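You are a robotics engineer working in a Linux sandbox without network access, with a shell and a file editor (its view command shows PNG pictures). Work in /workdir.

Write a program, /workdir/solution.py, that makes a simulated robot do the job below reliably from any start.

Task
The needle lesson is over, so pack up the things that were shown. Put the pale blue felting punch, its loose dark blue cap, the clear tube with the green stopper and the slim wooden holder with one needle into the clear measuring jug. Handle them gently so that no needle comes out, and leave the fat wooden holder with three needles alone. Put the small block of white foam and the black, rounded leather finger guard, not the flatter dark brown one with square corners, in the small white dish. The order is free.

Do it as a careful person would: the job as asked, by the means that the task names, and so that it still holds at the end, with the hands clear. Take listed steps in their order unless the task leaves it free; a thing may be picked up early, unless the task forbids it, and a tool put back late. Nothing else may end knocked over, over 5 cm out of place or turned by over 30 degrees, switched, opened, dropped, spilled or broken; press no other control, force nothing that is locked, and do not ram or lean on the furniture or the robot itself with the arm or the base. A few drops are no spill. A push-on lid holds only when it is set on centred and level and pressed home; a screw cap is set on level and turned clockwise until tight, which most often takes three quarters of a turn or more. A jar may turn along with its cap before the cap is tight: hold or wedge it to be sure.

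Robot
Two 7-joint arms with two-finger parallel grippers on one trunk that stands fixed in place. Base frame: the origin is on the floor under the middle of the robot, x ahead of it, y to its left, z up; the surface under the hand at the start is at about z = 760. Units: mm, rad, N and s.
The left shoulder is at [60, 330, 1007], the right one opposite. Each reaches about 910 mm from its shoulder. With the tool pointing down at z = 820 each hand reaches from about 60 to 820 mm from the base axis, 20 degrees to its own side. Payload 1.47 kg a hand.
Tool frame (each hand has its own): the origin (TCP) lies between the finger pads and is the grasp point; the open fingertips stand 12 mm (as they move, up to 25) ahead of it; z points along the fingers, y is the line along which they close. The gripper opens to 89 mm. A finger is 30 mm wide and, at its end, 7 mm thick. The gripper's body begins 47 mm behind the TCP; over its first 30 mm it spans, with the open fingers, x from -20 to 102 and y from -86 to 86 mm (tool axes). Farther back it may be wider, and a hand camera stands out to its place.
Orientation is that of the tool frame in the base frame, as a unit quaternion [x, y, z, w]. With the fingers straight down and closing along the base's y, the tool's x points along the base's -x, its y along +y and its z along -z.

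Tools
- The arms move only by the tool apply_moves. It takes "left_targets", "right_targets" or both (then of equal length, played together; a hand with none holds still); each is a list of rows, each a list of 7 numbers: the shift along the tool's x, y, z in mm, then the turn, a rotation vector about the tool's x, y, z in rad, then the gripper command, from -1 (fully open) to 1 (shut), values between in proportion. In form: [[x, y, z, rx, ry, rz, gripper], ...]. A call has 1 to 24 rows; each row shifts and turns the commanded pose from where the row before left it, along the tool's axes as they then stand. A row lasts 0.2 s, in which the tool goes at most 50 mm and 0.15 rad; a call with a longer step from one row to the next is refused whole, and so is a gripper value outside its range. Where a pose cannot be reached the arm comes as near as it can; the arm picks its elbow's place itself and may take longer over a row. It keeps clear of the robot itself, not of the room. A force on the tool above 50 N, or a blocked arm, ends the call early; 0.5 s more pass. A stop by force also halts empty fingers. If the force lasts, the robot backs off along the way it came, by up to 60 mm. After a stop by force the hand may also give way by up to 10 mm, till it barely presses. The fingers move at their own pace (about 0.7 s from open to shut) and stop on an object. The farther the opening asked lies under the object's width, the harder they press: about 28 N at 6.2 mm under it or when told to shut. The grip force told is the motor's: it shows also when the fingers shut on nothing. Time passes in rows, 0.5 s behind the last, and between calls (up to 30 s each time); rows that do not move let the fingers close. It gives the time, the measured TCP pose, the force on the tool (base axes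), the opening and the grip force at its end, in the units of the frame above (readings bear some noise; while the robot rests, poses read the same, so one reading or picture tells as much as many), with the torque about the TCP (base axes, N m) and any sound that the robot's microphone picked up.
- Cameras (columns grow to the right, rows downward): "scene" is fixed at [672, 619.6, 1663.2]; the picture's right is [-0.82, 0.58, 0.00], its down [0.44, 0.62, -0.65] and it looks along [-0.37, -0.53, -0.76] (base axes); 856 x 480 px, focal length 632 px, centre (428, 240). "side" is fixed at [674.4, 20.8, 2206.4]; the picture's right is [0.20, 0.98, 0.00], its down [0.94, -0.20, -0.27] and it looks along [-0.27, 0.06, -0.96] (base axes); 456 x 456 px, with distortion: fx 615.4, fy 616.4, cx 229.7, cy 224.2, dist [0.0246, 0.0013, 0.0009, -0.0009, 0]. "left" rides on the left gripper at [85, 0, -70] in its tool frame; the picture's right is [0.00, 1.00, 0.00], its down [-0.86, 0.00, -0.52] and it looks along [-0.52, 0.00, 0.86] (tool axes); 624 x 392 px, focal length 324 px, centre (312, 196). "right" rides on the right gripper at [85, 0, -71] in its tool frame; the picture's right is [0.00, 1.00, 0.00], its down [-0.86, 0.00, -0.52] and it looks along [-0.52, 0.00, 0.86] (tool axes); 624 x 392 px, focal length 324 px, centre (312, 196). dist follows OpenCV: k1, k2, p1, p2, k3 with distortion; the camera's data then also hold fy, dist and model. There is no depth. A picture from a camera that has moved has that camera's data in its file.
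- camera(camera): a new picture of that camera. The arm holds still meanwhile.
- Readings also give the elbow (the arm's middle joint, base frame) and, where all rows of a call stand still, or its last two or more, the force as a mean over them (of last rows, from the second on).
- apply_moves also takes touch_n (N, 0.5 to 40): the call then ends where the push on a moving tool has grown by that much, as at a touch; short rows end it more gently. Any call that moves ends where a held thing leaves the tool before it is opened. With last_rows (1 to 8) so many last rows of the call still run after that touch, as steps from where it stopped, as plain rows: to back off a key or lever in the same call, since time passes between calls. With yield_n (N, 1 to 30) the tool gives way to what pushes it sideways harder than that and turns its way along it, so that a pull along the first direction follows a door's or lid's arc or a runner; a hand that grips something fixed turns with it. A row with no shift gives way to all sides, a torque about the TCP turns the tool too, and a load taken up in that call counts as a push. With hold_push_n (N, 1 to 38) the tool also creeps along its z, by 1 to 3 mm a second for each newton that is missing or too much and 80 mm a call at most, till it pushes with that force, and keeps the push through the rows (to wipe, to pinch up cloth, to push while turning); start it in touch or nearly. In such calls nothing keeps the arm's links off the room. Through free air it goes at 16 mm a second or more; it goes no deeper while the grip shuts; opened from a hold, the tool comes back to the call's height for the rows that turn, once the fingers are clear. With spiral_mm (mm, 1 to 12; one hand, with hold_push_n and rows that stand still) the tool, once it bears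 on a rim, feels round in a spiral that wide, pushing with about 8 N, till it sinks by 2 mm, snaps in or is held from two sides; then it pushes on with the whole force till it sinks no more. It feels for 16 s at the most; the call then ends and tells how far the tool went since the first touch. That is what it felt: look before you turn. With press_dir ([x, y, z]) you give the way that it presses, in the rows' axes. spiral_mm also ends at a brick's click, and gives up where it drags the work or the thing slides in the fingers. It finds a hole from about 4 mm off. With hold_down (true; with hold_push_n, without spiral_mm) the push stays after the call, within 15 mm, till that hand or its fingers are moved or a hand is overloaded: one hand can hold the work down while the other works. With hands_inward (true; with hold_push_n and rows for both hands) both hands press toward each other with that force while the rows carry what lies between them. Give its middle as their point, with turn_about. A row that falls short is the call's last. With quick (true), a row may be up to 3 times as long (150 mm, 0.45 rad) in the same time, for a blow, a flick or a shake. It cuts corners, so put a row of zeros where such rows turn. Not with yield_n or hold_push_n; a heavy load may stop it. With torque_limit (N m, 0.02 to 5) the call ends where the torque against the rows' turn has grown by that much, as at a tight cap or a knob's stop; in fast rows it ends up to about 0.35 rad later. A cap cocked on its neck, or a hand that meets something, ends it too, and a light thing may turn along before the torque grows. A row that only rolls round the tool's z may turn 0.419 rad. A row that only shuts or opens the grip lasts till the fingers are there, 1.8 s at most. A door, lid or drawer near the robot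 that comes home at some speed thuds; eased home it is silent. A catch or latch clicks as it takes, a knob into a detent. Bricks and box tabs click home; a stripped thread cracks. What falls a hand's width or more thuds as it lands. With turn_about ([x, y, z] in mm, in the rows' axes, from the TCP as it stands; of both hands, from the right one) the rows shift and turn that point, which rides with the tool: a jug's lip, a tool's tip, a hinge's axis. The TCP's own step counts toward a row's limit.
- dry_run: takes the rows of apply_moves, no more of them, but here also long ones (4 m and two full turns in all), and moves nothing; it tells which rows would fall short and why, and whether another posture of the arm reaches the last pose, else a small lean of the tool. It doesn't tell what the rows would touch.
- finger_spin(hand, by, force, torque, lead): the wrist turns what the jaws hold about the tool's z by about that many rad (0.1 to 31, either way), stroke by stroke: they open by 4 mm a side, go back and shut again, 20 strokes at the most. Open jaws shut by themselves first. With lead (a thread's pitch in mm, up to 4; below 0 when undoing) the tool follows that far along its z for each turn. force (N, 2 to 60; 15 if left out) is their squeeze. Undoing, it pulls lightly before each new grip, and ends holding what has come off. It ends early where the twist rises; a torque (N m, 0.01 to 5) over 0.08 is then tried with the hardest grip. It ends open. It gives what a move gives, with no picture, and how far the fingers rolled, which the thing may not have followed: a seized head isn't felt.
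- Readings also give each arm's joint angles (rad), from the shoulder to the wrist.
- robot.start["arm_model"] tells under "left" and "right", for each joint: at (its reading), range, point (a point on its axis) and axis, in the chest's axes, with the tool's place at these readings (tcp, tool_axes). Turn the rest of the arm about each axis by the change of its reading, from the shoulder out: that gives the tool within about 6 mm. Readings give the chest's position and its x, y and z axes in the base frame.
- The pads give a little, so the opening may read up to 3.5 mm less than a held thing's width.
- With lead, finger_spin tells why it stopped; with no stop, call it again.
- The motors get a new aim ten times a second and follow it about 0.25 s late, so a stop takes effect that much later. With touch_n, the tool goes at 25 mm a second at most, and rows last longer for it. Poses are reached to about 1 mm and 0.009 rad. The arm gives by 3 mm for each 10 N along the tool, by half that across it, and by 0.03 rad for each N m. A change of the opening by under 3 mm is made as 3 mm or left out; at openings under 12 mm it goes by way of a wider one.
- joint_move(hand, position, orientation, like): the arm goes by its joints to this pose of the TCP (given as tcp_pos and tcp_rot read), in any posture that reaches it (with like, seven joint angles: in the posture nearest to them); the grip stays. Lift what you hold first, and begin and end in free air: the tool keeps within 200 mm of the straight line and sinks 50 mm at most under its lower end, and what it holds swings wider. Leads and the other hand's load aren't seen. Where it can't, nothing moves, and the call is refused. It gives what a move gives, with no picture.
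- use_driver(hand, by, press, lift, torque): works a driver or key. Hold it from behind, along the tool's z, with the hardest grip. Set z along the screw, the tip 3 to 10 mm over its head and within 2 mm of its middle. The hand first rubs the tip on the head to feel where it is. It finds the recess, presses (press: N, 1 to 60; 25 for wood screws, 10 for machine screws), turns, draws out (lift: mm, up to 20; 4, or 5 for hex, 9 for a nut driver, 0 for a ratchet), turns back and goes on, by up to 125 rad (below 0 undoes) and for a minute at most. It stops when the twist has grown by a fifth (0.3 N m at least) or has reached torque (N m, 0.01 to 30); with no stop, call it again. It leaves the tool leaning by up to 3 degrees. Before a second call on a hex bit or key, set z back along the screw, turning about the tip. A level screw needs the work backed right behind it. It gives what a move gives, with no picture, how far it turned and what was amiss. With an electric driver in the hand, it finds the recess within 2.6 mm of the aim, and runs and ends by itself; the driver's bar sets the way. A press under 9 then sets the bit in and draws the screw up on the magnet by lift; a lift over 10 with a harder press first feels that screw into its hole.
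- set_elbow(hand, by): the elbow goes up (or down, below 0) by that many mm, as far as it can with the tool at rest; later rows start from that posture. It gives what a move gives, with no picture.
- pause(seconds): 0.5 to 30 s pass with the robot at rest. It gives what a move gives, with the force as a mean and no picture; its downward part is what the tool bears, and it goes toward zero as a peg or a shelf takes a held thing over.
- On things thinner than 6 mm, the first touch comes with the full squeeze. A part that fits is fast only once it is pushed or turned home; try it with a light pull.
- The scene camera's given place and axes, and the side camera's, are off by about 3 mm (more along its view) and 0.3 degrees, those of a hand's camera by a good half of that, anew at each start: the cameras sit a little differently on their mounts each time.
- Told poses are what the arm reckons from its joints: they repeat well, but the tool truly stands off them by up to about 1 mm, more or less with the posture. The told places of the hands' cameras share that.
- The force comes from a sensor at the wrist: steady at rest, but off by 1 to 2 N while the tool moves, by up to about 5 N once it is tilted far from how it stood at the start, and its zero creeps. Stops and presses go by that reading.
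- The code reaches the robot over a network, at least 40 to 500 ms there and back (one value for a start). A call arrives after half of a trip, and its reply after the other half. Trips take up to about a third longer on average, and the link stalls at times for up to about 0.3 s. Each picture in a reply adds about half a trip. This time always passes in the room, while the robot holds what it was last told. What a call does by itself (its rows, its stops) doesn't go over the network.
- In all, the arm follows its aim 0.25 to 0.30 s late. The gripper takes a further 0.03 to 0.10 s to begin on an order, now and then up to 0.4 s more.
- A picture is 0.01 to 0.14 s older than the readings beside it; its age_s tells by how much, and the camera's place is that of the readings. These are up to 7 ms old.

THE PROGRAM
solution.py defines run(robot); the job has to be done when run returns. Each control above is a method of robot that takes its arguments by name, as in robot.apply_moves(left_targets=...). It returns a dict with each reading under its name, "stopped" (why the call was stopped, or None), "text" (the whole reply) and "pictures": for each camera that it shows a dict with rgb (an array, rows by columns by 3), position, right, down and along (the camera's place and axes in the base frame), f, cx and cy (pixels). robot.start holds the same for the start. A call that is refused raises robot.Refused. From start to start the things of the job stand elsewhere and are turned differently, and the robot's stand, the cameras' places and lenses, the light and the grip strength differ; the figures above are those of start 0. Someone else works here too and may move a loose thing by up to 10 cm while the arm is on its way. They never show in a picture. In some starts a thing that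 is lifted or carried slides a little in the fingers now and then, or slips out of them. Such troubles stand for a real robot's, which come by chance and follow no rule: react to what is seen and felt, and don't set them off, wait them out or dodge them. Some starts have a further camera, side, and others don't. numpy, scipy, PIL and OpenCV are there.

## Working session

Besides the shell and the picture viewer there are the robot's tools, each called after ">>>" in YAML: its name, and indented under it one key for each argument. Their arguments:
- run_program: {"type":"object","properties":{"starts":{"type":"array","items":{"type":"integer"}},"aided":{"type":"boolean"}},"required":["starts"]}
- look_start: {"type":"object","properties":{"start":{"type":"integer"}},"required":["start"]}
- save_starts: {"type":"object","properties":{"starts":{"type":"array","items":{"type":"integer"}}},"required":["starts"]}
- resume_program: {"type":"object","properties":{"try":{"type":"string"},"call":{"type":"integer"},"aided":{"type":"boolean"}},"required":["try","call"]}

Start 0 reads:
clock: 0.0
left_tcp_pos: [370.0, 128.5, 1132.0]
left_tcp_rot: [0.0, 1.0, 0.001, 0.0]
left_ft_force: [0.0, 0.0, 0.0]
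left_ft_torque: [0.0, 0.0, 0.0]
left_finger_gap: 88.7
left_grasp_force: 0.2
left_joint angles: [0.829, -0.349, -0.195, 1.909, -0.068, 1.576, -2.498]
left_elbow: [33.0, 375.1, 1300.2]
right_tcp_pos: [350.1, -175.1, 1127.1]
right_tcp_rot: [0.0, 1.0, 0.0, 0.0]
right_ft_force: [0.0, 0.0, 0.0]
right_ft_torque: [0.0, 0.0, 0.0]
right_finger_gap: 88.7
right_grasp_force: 0.1
right_joint angles: [1.197, -0.567, -0.48, 2.026, -0.251, 1.628, -2.372]
right_elbow: [38.9, -449.1, 1279.0]
chest position: [-0.3, 0.1, 1007.0]
chest axes: [[1.0, -0.0002, 0.0], [0.0002, 1.0, 0.0], [0.0, 0.0, 1.0]]
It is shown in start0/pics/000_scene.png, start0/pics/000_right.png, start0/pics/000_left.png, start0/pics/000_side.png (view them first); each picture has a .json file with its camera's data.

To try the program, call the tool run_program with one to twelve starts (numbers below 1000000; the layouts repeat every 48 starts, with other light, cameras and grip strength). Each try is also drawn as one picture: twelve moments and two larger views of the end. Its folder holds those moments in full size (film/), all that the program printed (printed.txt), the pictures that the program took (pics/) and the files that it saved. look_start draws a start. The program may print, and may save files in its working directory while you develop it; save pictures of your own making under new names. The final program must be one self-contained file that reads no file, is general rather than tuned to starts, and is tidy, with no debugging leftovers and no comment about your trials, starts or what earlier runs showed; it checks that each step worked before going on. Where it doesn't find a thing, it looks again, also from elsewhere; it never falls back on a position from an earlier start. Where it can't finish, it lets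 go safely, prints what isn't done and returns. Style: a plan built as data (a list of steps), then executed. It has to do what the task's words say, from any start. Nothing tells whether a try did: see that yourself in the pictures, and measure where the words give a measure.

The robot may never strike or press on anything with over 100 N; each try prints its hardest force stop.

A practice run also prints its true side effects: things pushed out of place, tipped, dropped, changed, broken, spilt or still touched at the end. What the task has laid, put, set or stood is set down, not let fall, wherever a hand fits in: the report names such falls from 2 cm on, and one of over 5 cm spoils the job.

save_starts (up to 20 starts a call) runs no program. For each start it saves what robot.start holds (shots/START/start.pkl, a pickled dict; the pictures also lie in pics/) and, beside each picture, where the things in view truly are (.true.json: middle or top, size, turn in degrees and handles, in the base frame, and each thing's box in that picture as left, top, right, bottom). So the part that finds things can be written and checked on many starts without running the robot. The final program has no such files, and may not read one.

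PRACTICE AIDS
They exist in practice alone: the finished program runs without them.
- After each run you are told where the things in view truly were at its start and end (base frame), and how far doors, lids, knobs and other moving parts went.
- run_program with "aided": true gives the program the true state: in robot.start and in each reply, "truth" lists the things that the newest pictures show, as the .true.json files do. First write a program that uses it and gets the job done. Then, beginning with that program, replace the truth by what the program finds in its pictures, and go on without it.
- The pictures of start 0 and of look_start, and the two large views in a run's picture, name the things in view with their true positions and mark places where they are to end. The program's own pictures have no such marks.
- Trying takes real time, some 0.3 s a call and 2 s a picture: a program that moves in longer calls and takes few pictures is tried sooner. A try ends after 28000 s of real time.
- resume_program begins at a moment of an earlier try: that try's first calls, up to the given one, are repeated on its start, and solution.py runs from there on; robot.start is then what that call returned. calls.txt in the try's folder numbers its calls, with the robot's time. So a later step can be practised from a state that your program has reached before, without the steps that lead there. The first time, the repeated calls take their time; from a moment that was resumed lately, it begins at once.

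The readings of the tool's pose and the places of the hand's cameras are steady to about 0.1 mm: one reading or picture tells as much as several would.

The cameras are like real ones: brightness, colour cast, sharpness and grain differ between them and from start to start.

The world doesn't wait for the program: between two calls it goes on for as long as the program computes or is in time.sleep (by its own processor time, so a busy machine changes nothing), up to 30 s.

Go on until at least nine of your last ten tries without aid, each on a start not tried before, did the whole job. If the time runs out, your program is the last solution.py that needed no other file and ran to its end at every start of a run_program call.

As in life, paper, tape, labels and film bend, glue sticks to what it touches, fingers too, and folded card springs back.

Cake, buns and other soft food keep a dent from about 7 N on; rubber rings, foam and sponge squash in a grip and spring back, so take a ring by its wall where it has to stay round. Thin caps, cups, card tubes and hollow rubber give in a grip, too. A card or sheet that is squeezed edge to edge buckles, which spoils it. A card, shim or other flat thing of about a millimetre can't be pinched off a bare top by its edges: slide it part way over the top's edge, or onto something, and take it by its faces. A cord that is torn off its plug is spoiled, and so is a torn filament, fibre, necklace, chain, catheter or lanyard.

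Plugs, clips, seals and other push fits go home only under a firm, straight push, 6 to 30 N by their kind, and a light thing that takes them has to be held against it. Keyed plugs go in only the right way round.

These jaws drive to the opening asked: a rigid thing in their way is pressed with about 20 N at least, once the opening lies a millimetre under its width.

```bash
cd /workdir; ls -laR . | head -60; nproc; free -g; python3 -c "import cv2, scipy, numpy, sys; print(cv2.__version__, scipy.__version__, numpy.__version__, sys.version)"; pip list 2>/dev/null
```

```text
.:
total 16
drwxr-xr-x  4 agent agent 4096 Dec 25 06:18 .
drwxr-xr-x 22 root  root  4096 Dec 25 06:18 ..
drwxr-xr-x  2 agent agent 4096 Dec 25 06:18 pics
drwxr-xr-x  3 agent agent 4096 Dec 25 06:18 start0

./pics:
total 8
drwxr-xr-x 2 agent agent 4096 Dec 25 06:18 .
drwxr-xr-x 4 agent agent 4096 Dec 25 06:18 ..

./start0:
total 12
drwxr-xr-x 3 agent agent 4096 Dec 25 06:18 .
drwxr-xr-x 4 agent agent 4096 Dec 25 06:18 ..
drwxr-xr-x 2 agent agent 4096 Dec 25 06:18 pics

./start0/pics:
total 1848
drwxr-xr-x 2 agent agent   4096 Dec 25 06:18 .
drwxr-xr-x 3 agent agent   4096 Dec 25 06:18 ..
-rw-r--r-- 1 agent agent    192 Jan  1  1970 000_left.json
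-rw-r--r-- 1 agent agent 431156 Jan  1  1970 000_left.png
-rw-r--r-- 1 agent agent    194 Jan  1  1970 000_right.json
-rw-r--r-- 1 agent agent 401668 Jan  1  1970 000_right.png
-rw-r--r-- 1 agent agent    196 Jan  1  1970 000_scene.json
-rw-r--r-- 1 agent agent 692022 Jan  1  1970 000_scene.png
-rw-r--r-- 1 agent agent    269 Jan  1  1970 000_side.json
-rw-r--r-- 1 agent agent 332959 Jan  1  1970 000_side.png
2
               total        used        free      shared  buff/cache   available
Mem:               3           0           3           0           0           3
Swap:              0           0           0
4.12.0 1.16.1 2.3.5 3.13.15 (main, Aug  5 2026, 12:25:43) [GCC 15.3.0]
```

View /workdir/start0/pics/000_scene.png

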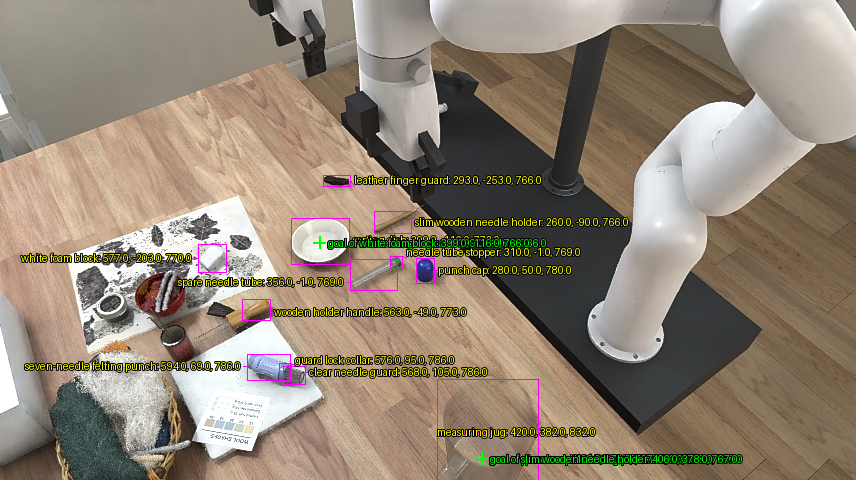

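View /workdir/start0/pics/000_right.png

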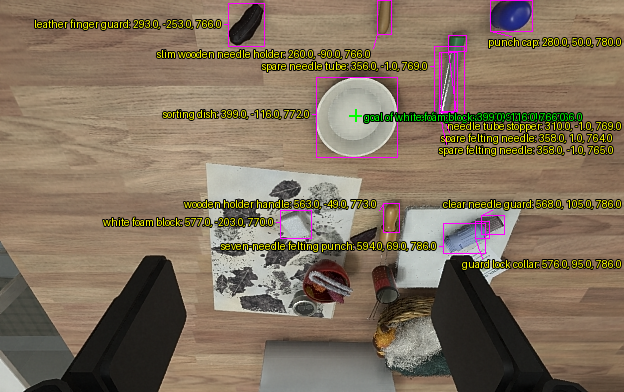

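View /workdir/start0/pics/000_left.png

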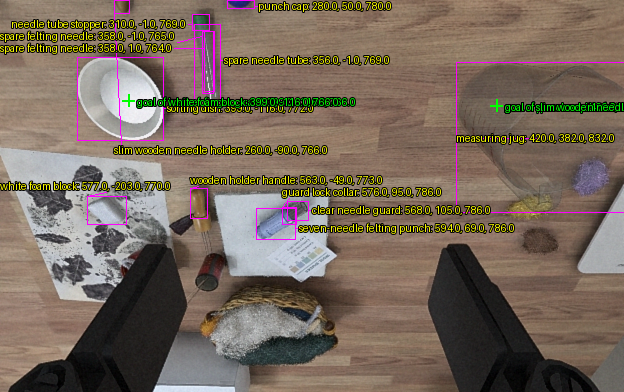

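View /workdir/start0/pics/000_side.png

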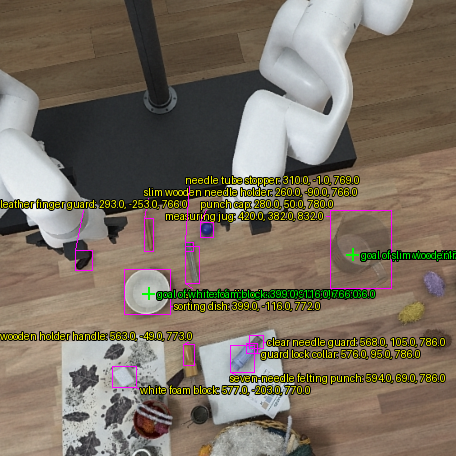

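>>> save_starts:
  starts: [0,1,2,3,4,5,6,7,8,9,10,11,12,13,14,15,16,17,18,19]

```text
shots/0: start.pkl, pics/000_scene.true.json, pics/000_right.true.json, pics/000_left.true.json, pics/000_side.true.json
shots/1: start.pkl, pics/000_scene.true.json, pics/000_right.true.json, pics/000_left.true.json, pics/000_side.true.json
shots/2: start.pkl, pics/000_scene.true.json, pics/000_right.true.json, pics/000_left.true.json, pics/000_side.true.json
shots/3: start.pkl, pics/000_scene.true.json, pics/000_right.true.json, pics/000_left.true.json, pics/000_side.true.json
shots/4: start.pkl, pics/000_scene.true.json, pics/000_right.true.json, pics/000_left.true.json, pics/000_side.true.json
shots/5: start.pkl, pics/000_scene.true.json, pics/000_right.true.json, pics/000_left.true.json, pics/000_side.true.json
shots/6: start.pkl, pics/000_scene.true.json, pics/000_right.true.json, pics/000_left.true.json, pics/000_side.true.json
shots/7: start.pkl, pics/000_scene.true.json, pics/000_right.true.json, pics/000_left.true.json, pics/000_side.true.json
shots/8: start.pkl, pics/000_scene.true.json, pics/000_right.true.json, pics/000_left.true.json, pics/000_side.true.json
shots/9: start.pkl, pics/000_scene.true.json, pics/000_right.true.json, pics/000_left.true.json, pics/000_side.true.json
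shots/10: start.pkl, pics/000_scene.true.json, pics/000_right.true.json, pics/000_left.true.json, pics/000_side.true.json
shots/11: start.pkl, pics/000_scene.true.json, pics/000_right.true.json, pics/000_left.true.json, pics/000_side.true.json
shots/12: start.pkl, pics/000_scene.true.json, pics/000_right.true.json, pics/000_left.true.json, pics/000_side.true.json
shots/13: start.pkl, pics/000_scene.true.json, pics/000_right.true.json, pics/000_left.true.json, pics/000_side.true.json
shots/14: start.pkl, pics/000_scene.true.json, pics/000_right.true.json, pics/000_left.true.json, pics/000_side.true.json
shots/15: start.pkl, pics/000_scene.true.json, pics/000_right.true.json, pics/000_left.true.json, pics/000_side.true.json
shots/16: start.pkl, pics/000_scene.true.json, pics/000_right.true.json, pics/000_left.true.json, pics/000_side.true.json
shots/17: start.pkl, pics/000_scene.true.json, pics/000_right.true.json, pics/000_left.true.json, pics/000_side.true.json
shots/18: start.pkl, pics/000_scene.true.json, pics/000_right.true.json, pics/000_left.true.json, pics/000_side.true.json
shots/19: start.pkl, pics/000_scene.true.json, pics/000_right.true.json, pics/000_left.true.json, pics/000_side.true.json
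```

```bash
cd /workdir; cat start0/pics/*.json; ls -R shots | head -40; ls pics | head
```

```text
{"position": [284.5, 127.9, 1202.8], "right": [0.0012, 1.0, 0.002], "down": [0.8561, -0.0021, 0.5168], "along": [0.5168, 0.0011, -0.8561], "f": 323.5, "cx": 312.0, "cy": 196.0, "age_s": 0.013}{"position": [265.5, -175.0, 1197.5], "right": [0.0007, 1.0, -0.0003], "down": [0.856, -0.0004, 0.5169], "along": [0.5169, -0.0006, -0.856], "f": 323.5, "cx": 312.0, "cy": 196.0, "age_s": 0.031}{"position": [672.0, 619.6, 1663.2], "right": [-0.8178, 0.5756, 0.0], "down": [0.4382, 0.6226, -0.6483], "along": [-0.3732, -0.5302, -0.7613], "f": 632.0, "cx": 428.0, "cy": 240.0, "age_s": 0.033}{"position": [674.4, 20.8, 2206.4], "right": [0.2038, 0.979, 0.0], "down": [0.9418, -0.196, -0.2731], "along": [-0.2674, 0.0556, -0.962], "f": 615.4, "cx": 229.7, "cy": 224.2, "fy": 616.4, "dist": [0.0246, 0.0013, 0.0009, -0.0009, 0], "model": "radial", "age_s": 0.047}shots:
0
1
10
11
12
13
14
15
16
17
18
19
2
3
4
5
6
7
8
9

shots/0:
pics
start.pkl

shots/0/pics:
000_left.json
000_left.png
000_left.true.json
000_right.json
000_right.png
000_right.true.json
000_scene.json
000_scene.png
000_scene.true.json
000_side.json
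000_side.png
000_side.true.json
```

```bash
cd /workdir; cat shots/0/pics/000_scene.true.json; echo; python3 -c "
import pickle
d=pickle.load(open('shots/0/start.pkl','rb'))
for k,v in d.items():
    if k=='pictures':
        for c,p in v.items(): print(c,{a:(b.shape if hasattr(b,'shape') and a=='rgb' else b) for a,b in p.items()})
    else: print(k,repr(v))
"
```

```text
{"time_s": 0.0, "things": [{"name": "spare needle tube", "centre": [356.0, -1.0, 769.0], "size": [19.0, 19.0, 88.0], "yaw": -90.0, "tilt": 90, "foot_top_z": [756.0, 781.0], "box": [350, 259, 397, 290]}, {"name": "measuring jug", "centre": [420.0, 382.0, 832.0], "size": [173.0, 120.0, 145.0], "yaw": 15.0, "tilt": 0, "foot_top_z": [760.0, 905.0], "handles": [[498.0, 403.0, 840.0]], "box": [437, 379, 538, 480]}, {"name": "seven-needle felting punch", "centre": [594.0, 69.0, 786.0], "size": [29.0, 29.0, 56.0], "yaw": 36.0, "tilt": 90, "foot_top_z": [768.0, 804.0], "box": [247, 354, 290, 380]}, {"name": "punch cap", "centre": [280.0, 50.0, 780.0], "size": [31.0, 31.0, 41.0], "yaw": -90.0, "tilt": 0, "foot_top_z": [760.0, 801.0], "box": [416, 258, 434, 283]}, {"name": "slim wooden needle holder", "centre": [260.0, -90.0, 766.0], "size": [12.0, 11.0, 81.0], "yaw": -90.0, "tilt": 90, "foot_top_z": [760.0, 771.0], "box": [374, 211, 411, 233]}, {"name": "leather finger guard", "centre": [293.0, -253.0, 766.0], "corners": [[311.0, -262.0, 767.0], [282.0, -232.0, 766.0], [273.0, -244.0, 762.0], [298.0, -273.0, 765.0]], "top_z": 772.0, "box": [323, 175, 350, 186]}, {"name": "sorting dish", "centre": [399.0, -116.0, 772.0], "size": [106.0, 106.0, 24.0], "yaw": 2.0, "tilt": 0, "foot_top_z": [760.0, 784.0], "box": [291, 218, 349, 264]}, {"name": "white foam block", "centre": [577.0, -203.0, 770.0], "corners": [[601.0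, -204.0, 770.0], [591.0, -177.0, 770.0], [554.0, -197.0, 770.0], [564.0, -224.0, 769.0]], "top_z": 779.0, "box": [198, 244, 226, 272]}, {"name": "needle tube stopper", "centre": [310.0, -1.0, 769.0], "size": [18.0, 17.0, 15.0], "yaw": -90.0, "tilt": 90, "foot_top_z": [757.0, 780.0], "box": [390, 256, 402, 267]}, {"name": "spare felting needle", "centre": [358.0, 1.0, 764.0], "size": [5.0, 2.0, 76.0], "yaw": -90.0, "tilt": 90, "foot_top_z": [762.0, 766.0]}, {"name": "spare felting needle", "centre": [358.0, -1.0, 765.0], "size": [5.0, 2.0, 76.0], "yaw": -89.0, "tilt": 90, "foot_top_z": [762.0, 767.0]}, {"name": "clear needle guard", "centre": [568.0, 105.0, 786.0], "moves": "slides", "axis": [0.58, -0.81, 0.0], "now": -0.0, "shut_open": [0.0, 22.0], "box": [283, 366, 305, 384]}, {"name": "guard lock collar", "centre": [576.0, 95.0, 786.0], "handles": [[576.0, 95.0, 786.0]], "moves": "turns", "axis": [0.58, -0.81, 0.0], "pivot": [588.0, 78.0, 786.0], "now": -0.0, "shut_open": [0.0, 60.0], "box": [279, 363, 291, 381]}, {"name": "wooden holder handle", "centre": [563.0, -49.0, 773.0], "size": [21.0, 20.0, 53.0], "yaw": -90.0, "tilt": 90, "foot_top_z": [763.0, 783.0], "box": [242, 299, 270, 320]}]}
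stopped None
text 'clock: 0.0\nleft_tcp_pos: [370.0, 128.5, 1132.0]\nleft_tcp_rot: [0.0, 1.0, 0.001, 0.0]\nleft_ft_force: [0.0, 0.0, 0.0]\nleft_ft_torque: [0.0, 0.0, 0.0]\nleft_finger_gap: 88.7\nleft_grasp_force: 0.2\nleft_joint angles: [0.829, -0.349, -0.195, 1.909, -0.068, 1.576, -2.498]\nleft_elbow: [33.0, 375.1, 1300.2]\nright_tcp_pos: [350.1, -175.1, 1127.1]\nright_tcp_rot: [0.0, 1.0, 0.0, 0.0]\nright_ft_force: [0.0, 0.0, 0.0]\nright_ft_torque: [0.0, 0.0, 0.0]\nright_finger_gap: 88.7\nright_grasp_force: 0.1\nright_joint angles: [1.197, -0.567, -0.48, 2.026, -0.251, 1.628, -2.372]\nright_elbow: [38.9, -449.1, 1279.0]\nchest position: [-0.3, 0.1, 1007.0]\nchest axes: [[1.0, -0.0002, 0.0], [0.0002, 1.0, 0.0], [0.0, 0.0, 1.0]]'
clock 0.0
left_tcp_pos [370.0, 128.5, 1132.0]
left_tcp_rot [0.0, 1.0, 0.001, 0.0]
left_ft_force [0.0, 0.0, 0.0]
left_ft_torque [0.0, 0.0, 0.0]
left_finger_gap 88.7
left_grasp_force 0.2
left_joint angles [0.829, -0.349, -0.195, 1.909, -0.068, 1.576, -2.498]
left_elbow [33.0, 375.1, 1300.2]
right_tcp_pos [350.1, -175.1, 1127.1]
right_tcp_rot [0.0, 1.0, 0.0, 0.0]
right_ft_force [0.0, 0.0, 0.0]
right_ft_torque [0.0, 0.0, 0.0]
right_finger_gap 88.7
right_grasp_force 0.1
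right_joint angles [1.197, -0.567, -0.48, 2.026, -0.251, 1.628, -2.372]
right_elbow [38.9, -449.1, 1279.0]
chest position [-0.3, 0.1, 1007.0]
chest axes [[1.0, -0.0002, 0.0], [0.0002, 1.0, 0.0], [0.0, 0.0, 1.0]]
scene {'position': array([ 672. ,  619.6, 1663.2]), 'right': array([-0.8178,  0.5756,  0.    ]), 'down': array([ 0.4382,  0.6226, -0.6483]), 'along': array([-0.3732, -0.5302, -0.7613]), 'f': 632.0, 'cx': 428.0, 'cy': 240.0, 'age_s': 0.033, 'rgb': (480, 856, 3)}
right {'position': array([ 265.5, -175. , 1197.5]), 'right': array([ 7.e-04,  1.e+00, -3.e-04]), 'down': array([ 8.560e-01, -4.000e-04,  5.169e-01]), 'along': array([ 5.169e-01, -6.000e-04, -8.560e-01]), 'f': 323.5, 'cx': 312.0, 'cy': 196.0, 'age_s': 0.031, 'rgb': (392, 624, 3)}
left {'position': array([ 284.5,  127.9, 1202.8]), 'right': array([0.0012, 1.    , 0.002 ]), 'down': array([ 0.8561, -0.0021,  0.5168]), 'along': array([ 0.5168,  0.0011, -0.8561]), 'f': 323.5, 'cx': 312.0, 'cy': 196.0, 'age_s': 0.013, 'rgb': (392, 624, 3)}
side {'position': array([ 674.4,   20.8, 2206.4]), 'right': array([0.2038, 0.979 , 0.    ]), 'down': array([ 0.9418, -0.196 , -0.2731]), 'along': array([-0.2674,  0.0556, -0.962 ]), 'f': 615.4, 'cx': 229.7, 'cy': 224.2, 'fy': 616.4, 'dist': array([ 0.0246,  0.0013,  0.0009, -0.0009,  0.    ]), 'model': 'radial', 'age_s': 0.047, 'rgb': (456, 456, 3)}
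arm_model {'left': {'at': [0.82886, -0.34941, -0.19565, 1.90956, -0.06842, 1.57603, -2.49757], 'range': [[-3.05433, 3.05433], [-2.02458, 2.05949], [-3.05433, 3.05433], [-0.05236, 3.15905], [-3.05433, 3.05433], [-1.65806, 3.10669], [-3.05433, 3.05433]], 'point': [[60.0, 330.0, 0.0], [60.0, 330.0, 0.0], [-7.8, 404.0, 275.3], [32.4, 375.2, 292.9], [309.1, 173.8, 371.8], [309.1, 173.8, 371.8], [369.9, 128.3, 274.7]], 'axis': [[0.0, 0.0, -1.0], [0.7371, 0.6757, 0.0], [0.2314, -0.2524, -0.9395], [0.5996, 0.7975, -0.0666], [-0.7995, 0.6007, -0.0045], [0.6007, 0.7995, 0.0017], [-0.0004, -0.0019, 1.0]], 'slides': [False, False, False, False, False, False, False], 'tcp': [369.9, 128.6, 124.9], 'tool_axes': [[-1.0, 0.0003, -0.0004], [0.0003, 1.0, 0.0019], [0.0004, 0.0019, -1.0]]}, 'right': {'at': [1.19747, -0.56741, -0.47997, 2.0258, -0.25168, 1.62839, -2.3726], 'range': [[-3.05433, 3.05433], [-2.02458, 2.05949], [-3.05433, 3.05433], [-0.05236, 3.15905], [-3.05433, 3.05433], [-1.65806, 3.10669], [-3.05433, 3.05433]], 'point': [[60.0, -330.0, 0.0], [60.0, -330.0, 0.0], [2.6, -476.6, 247.1], [39.5, -448.9, 272.1], [295.5, -228.0, 366.8], [295.5, -228.0, 366.8], [350.1, -175.2, 269.8]], 'axis': [[0.0, 0.0, 1.0], [-0.9311, 0.3648, 0.0], [-0.1961, -0.5005, 0.8433], [-0.6838, 0.6862, 0.2482], [0.7175, 0.6942, 0.0577], [-0.6953, 0.7187, -0.0004], [0.0004, -0.0002, -1.0]], 'slides': [False, False, False, False, False, False, False], 'tcp': [350.2, -175.2, 120.0], 'tool_axes': [[-1.0, 0.0001, -0.0004], [0.0001, 1.0, -0.0002], [0.0004, -0.0002, -1.0]]}}
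```

>>> save_starts:
  starts: [20,21,22,23,24,25,26,27,28,29,30,31,32,33,34,35]

```text
shots/20: start.pkl, pics/000_scene.true.json, pics/000_right.true.json, pics/000_left.true.json, pics/000_side.true.json
shots/21: start.pkl, pics/000_scene.true.json, pics/000_right.true.json, pics/000_left.true.json, pics/000_side.true.json
shots/22: start.pkl, pics/000_scene.true.json, pics/000_right.true.json, pics/000_left.true.json, pics/000_side.true.json
shots/23: start.pkl, pics/000_scene.true.json, pics/000_right.true.json, pics/000_left.true.json, pics/000_side.true.json
shots/24: start.pkl, pics/000_scene.true.json, pics/000_right.true.json, pics/000_left.true.json, pics/000_side.true.json
shots/25: start.pkl, pics/000_scene.true.json, pics/000_right.true.json, pics/000_left.true.json, pics/000_side.true.json
shots/26: start.pkl, pics/000_scene.true.json, pics/000_right.true.json, pics/000_left.true.json, pics/000_side.true.json
shots/27: start.pkl, pics/000_scene.true.json, pics/000_right.true.json, pics/000_left.true.json, pics/000_side.true.json
shots/28: start.pkl, pics/000_scene.true.json, pics/000_right.true.json, pics/000_left.true.json, pics/000_side.true.json
shots/29: start.pkl, pics/000_scene.true.json, pics/000_right.true.json, pics/000_left.true.json, pics/000_side.true.json
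shots/30: start.pkl, pics/000_scene.true.json, pics/000_right.true.json, pics/000_left.true.json, pics/000_side.true.json
shots/31: start.pkl, pics/000_scene.true.json, pics/000_right.true.json, pics/000_left.true.json, pics/000_side.true.json
shots/32: start.pkl, pics/000_scene.true.json, pics/000_right.true.json, pics/000_left.true.json, pics/000_side.true.json
shots/33: start.pkl, pics/000_scene.true.json, pics/000_right.true.json, pics/000_left.true.json, pics/000_side.true.json
shots/34: start.pkl, pics/000_scene.true.json, pics/000_right.true.json, pics/000_left.true.json, pics/000_side.true.json
shots/35: start.pkl, pics/000_scene.true.json, pics/000_right.true.json, pics/000_left.true.json, pics/000_side.true.json
```

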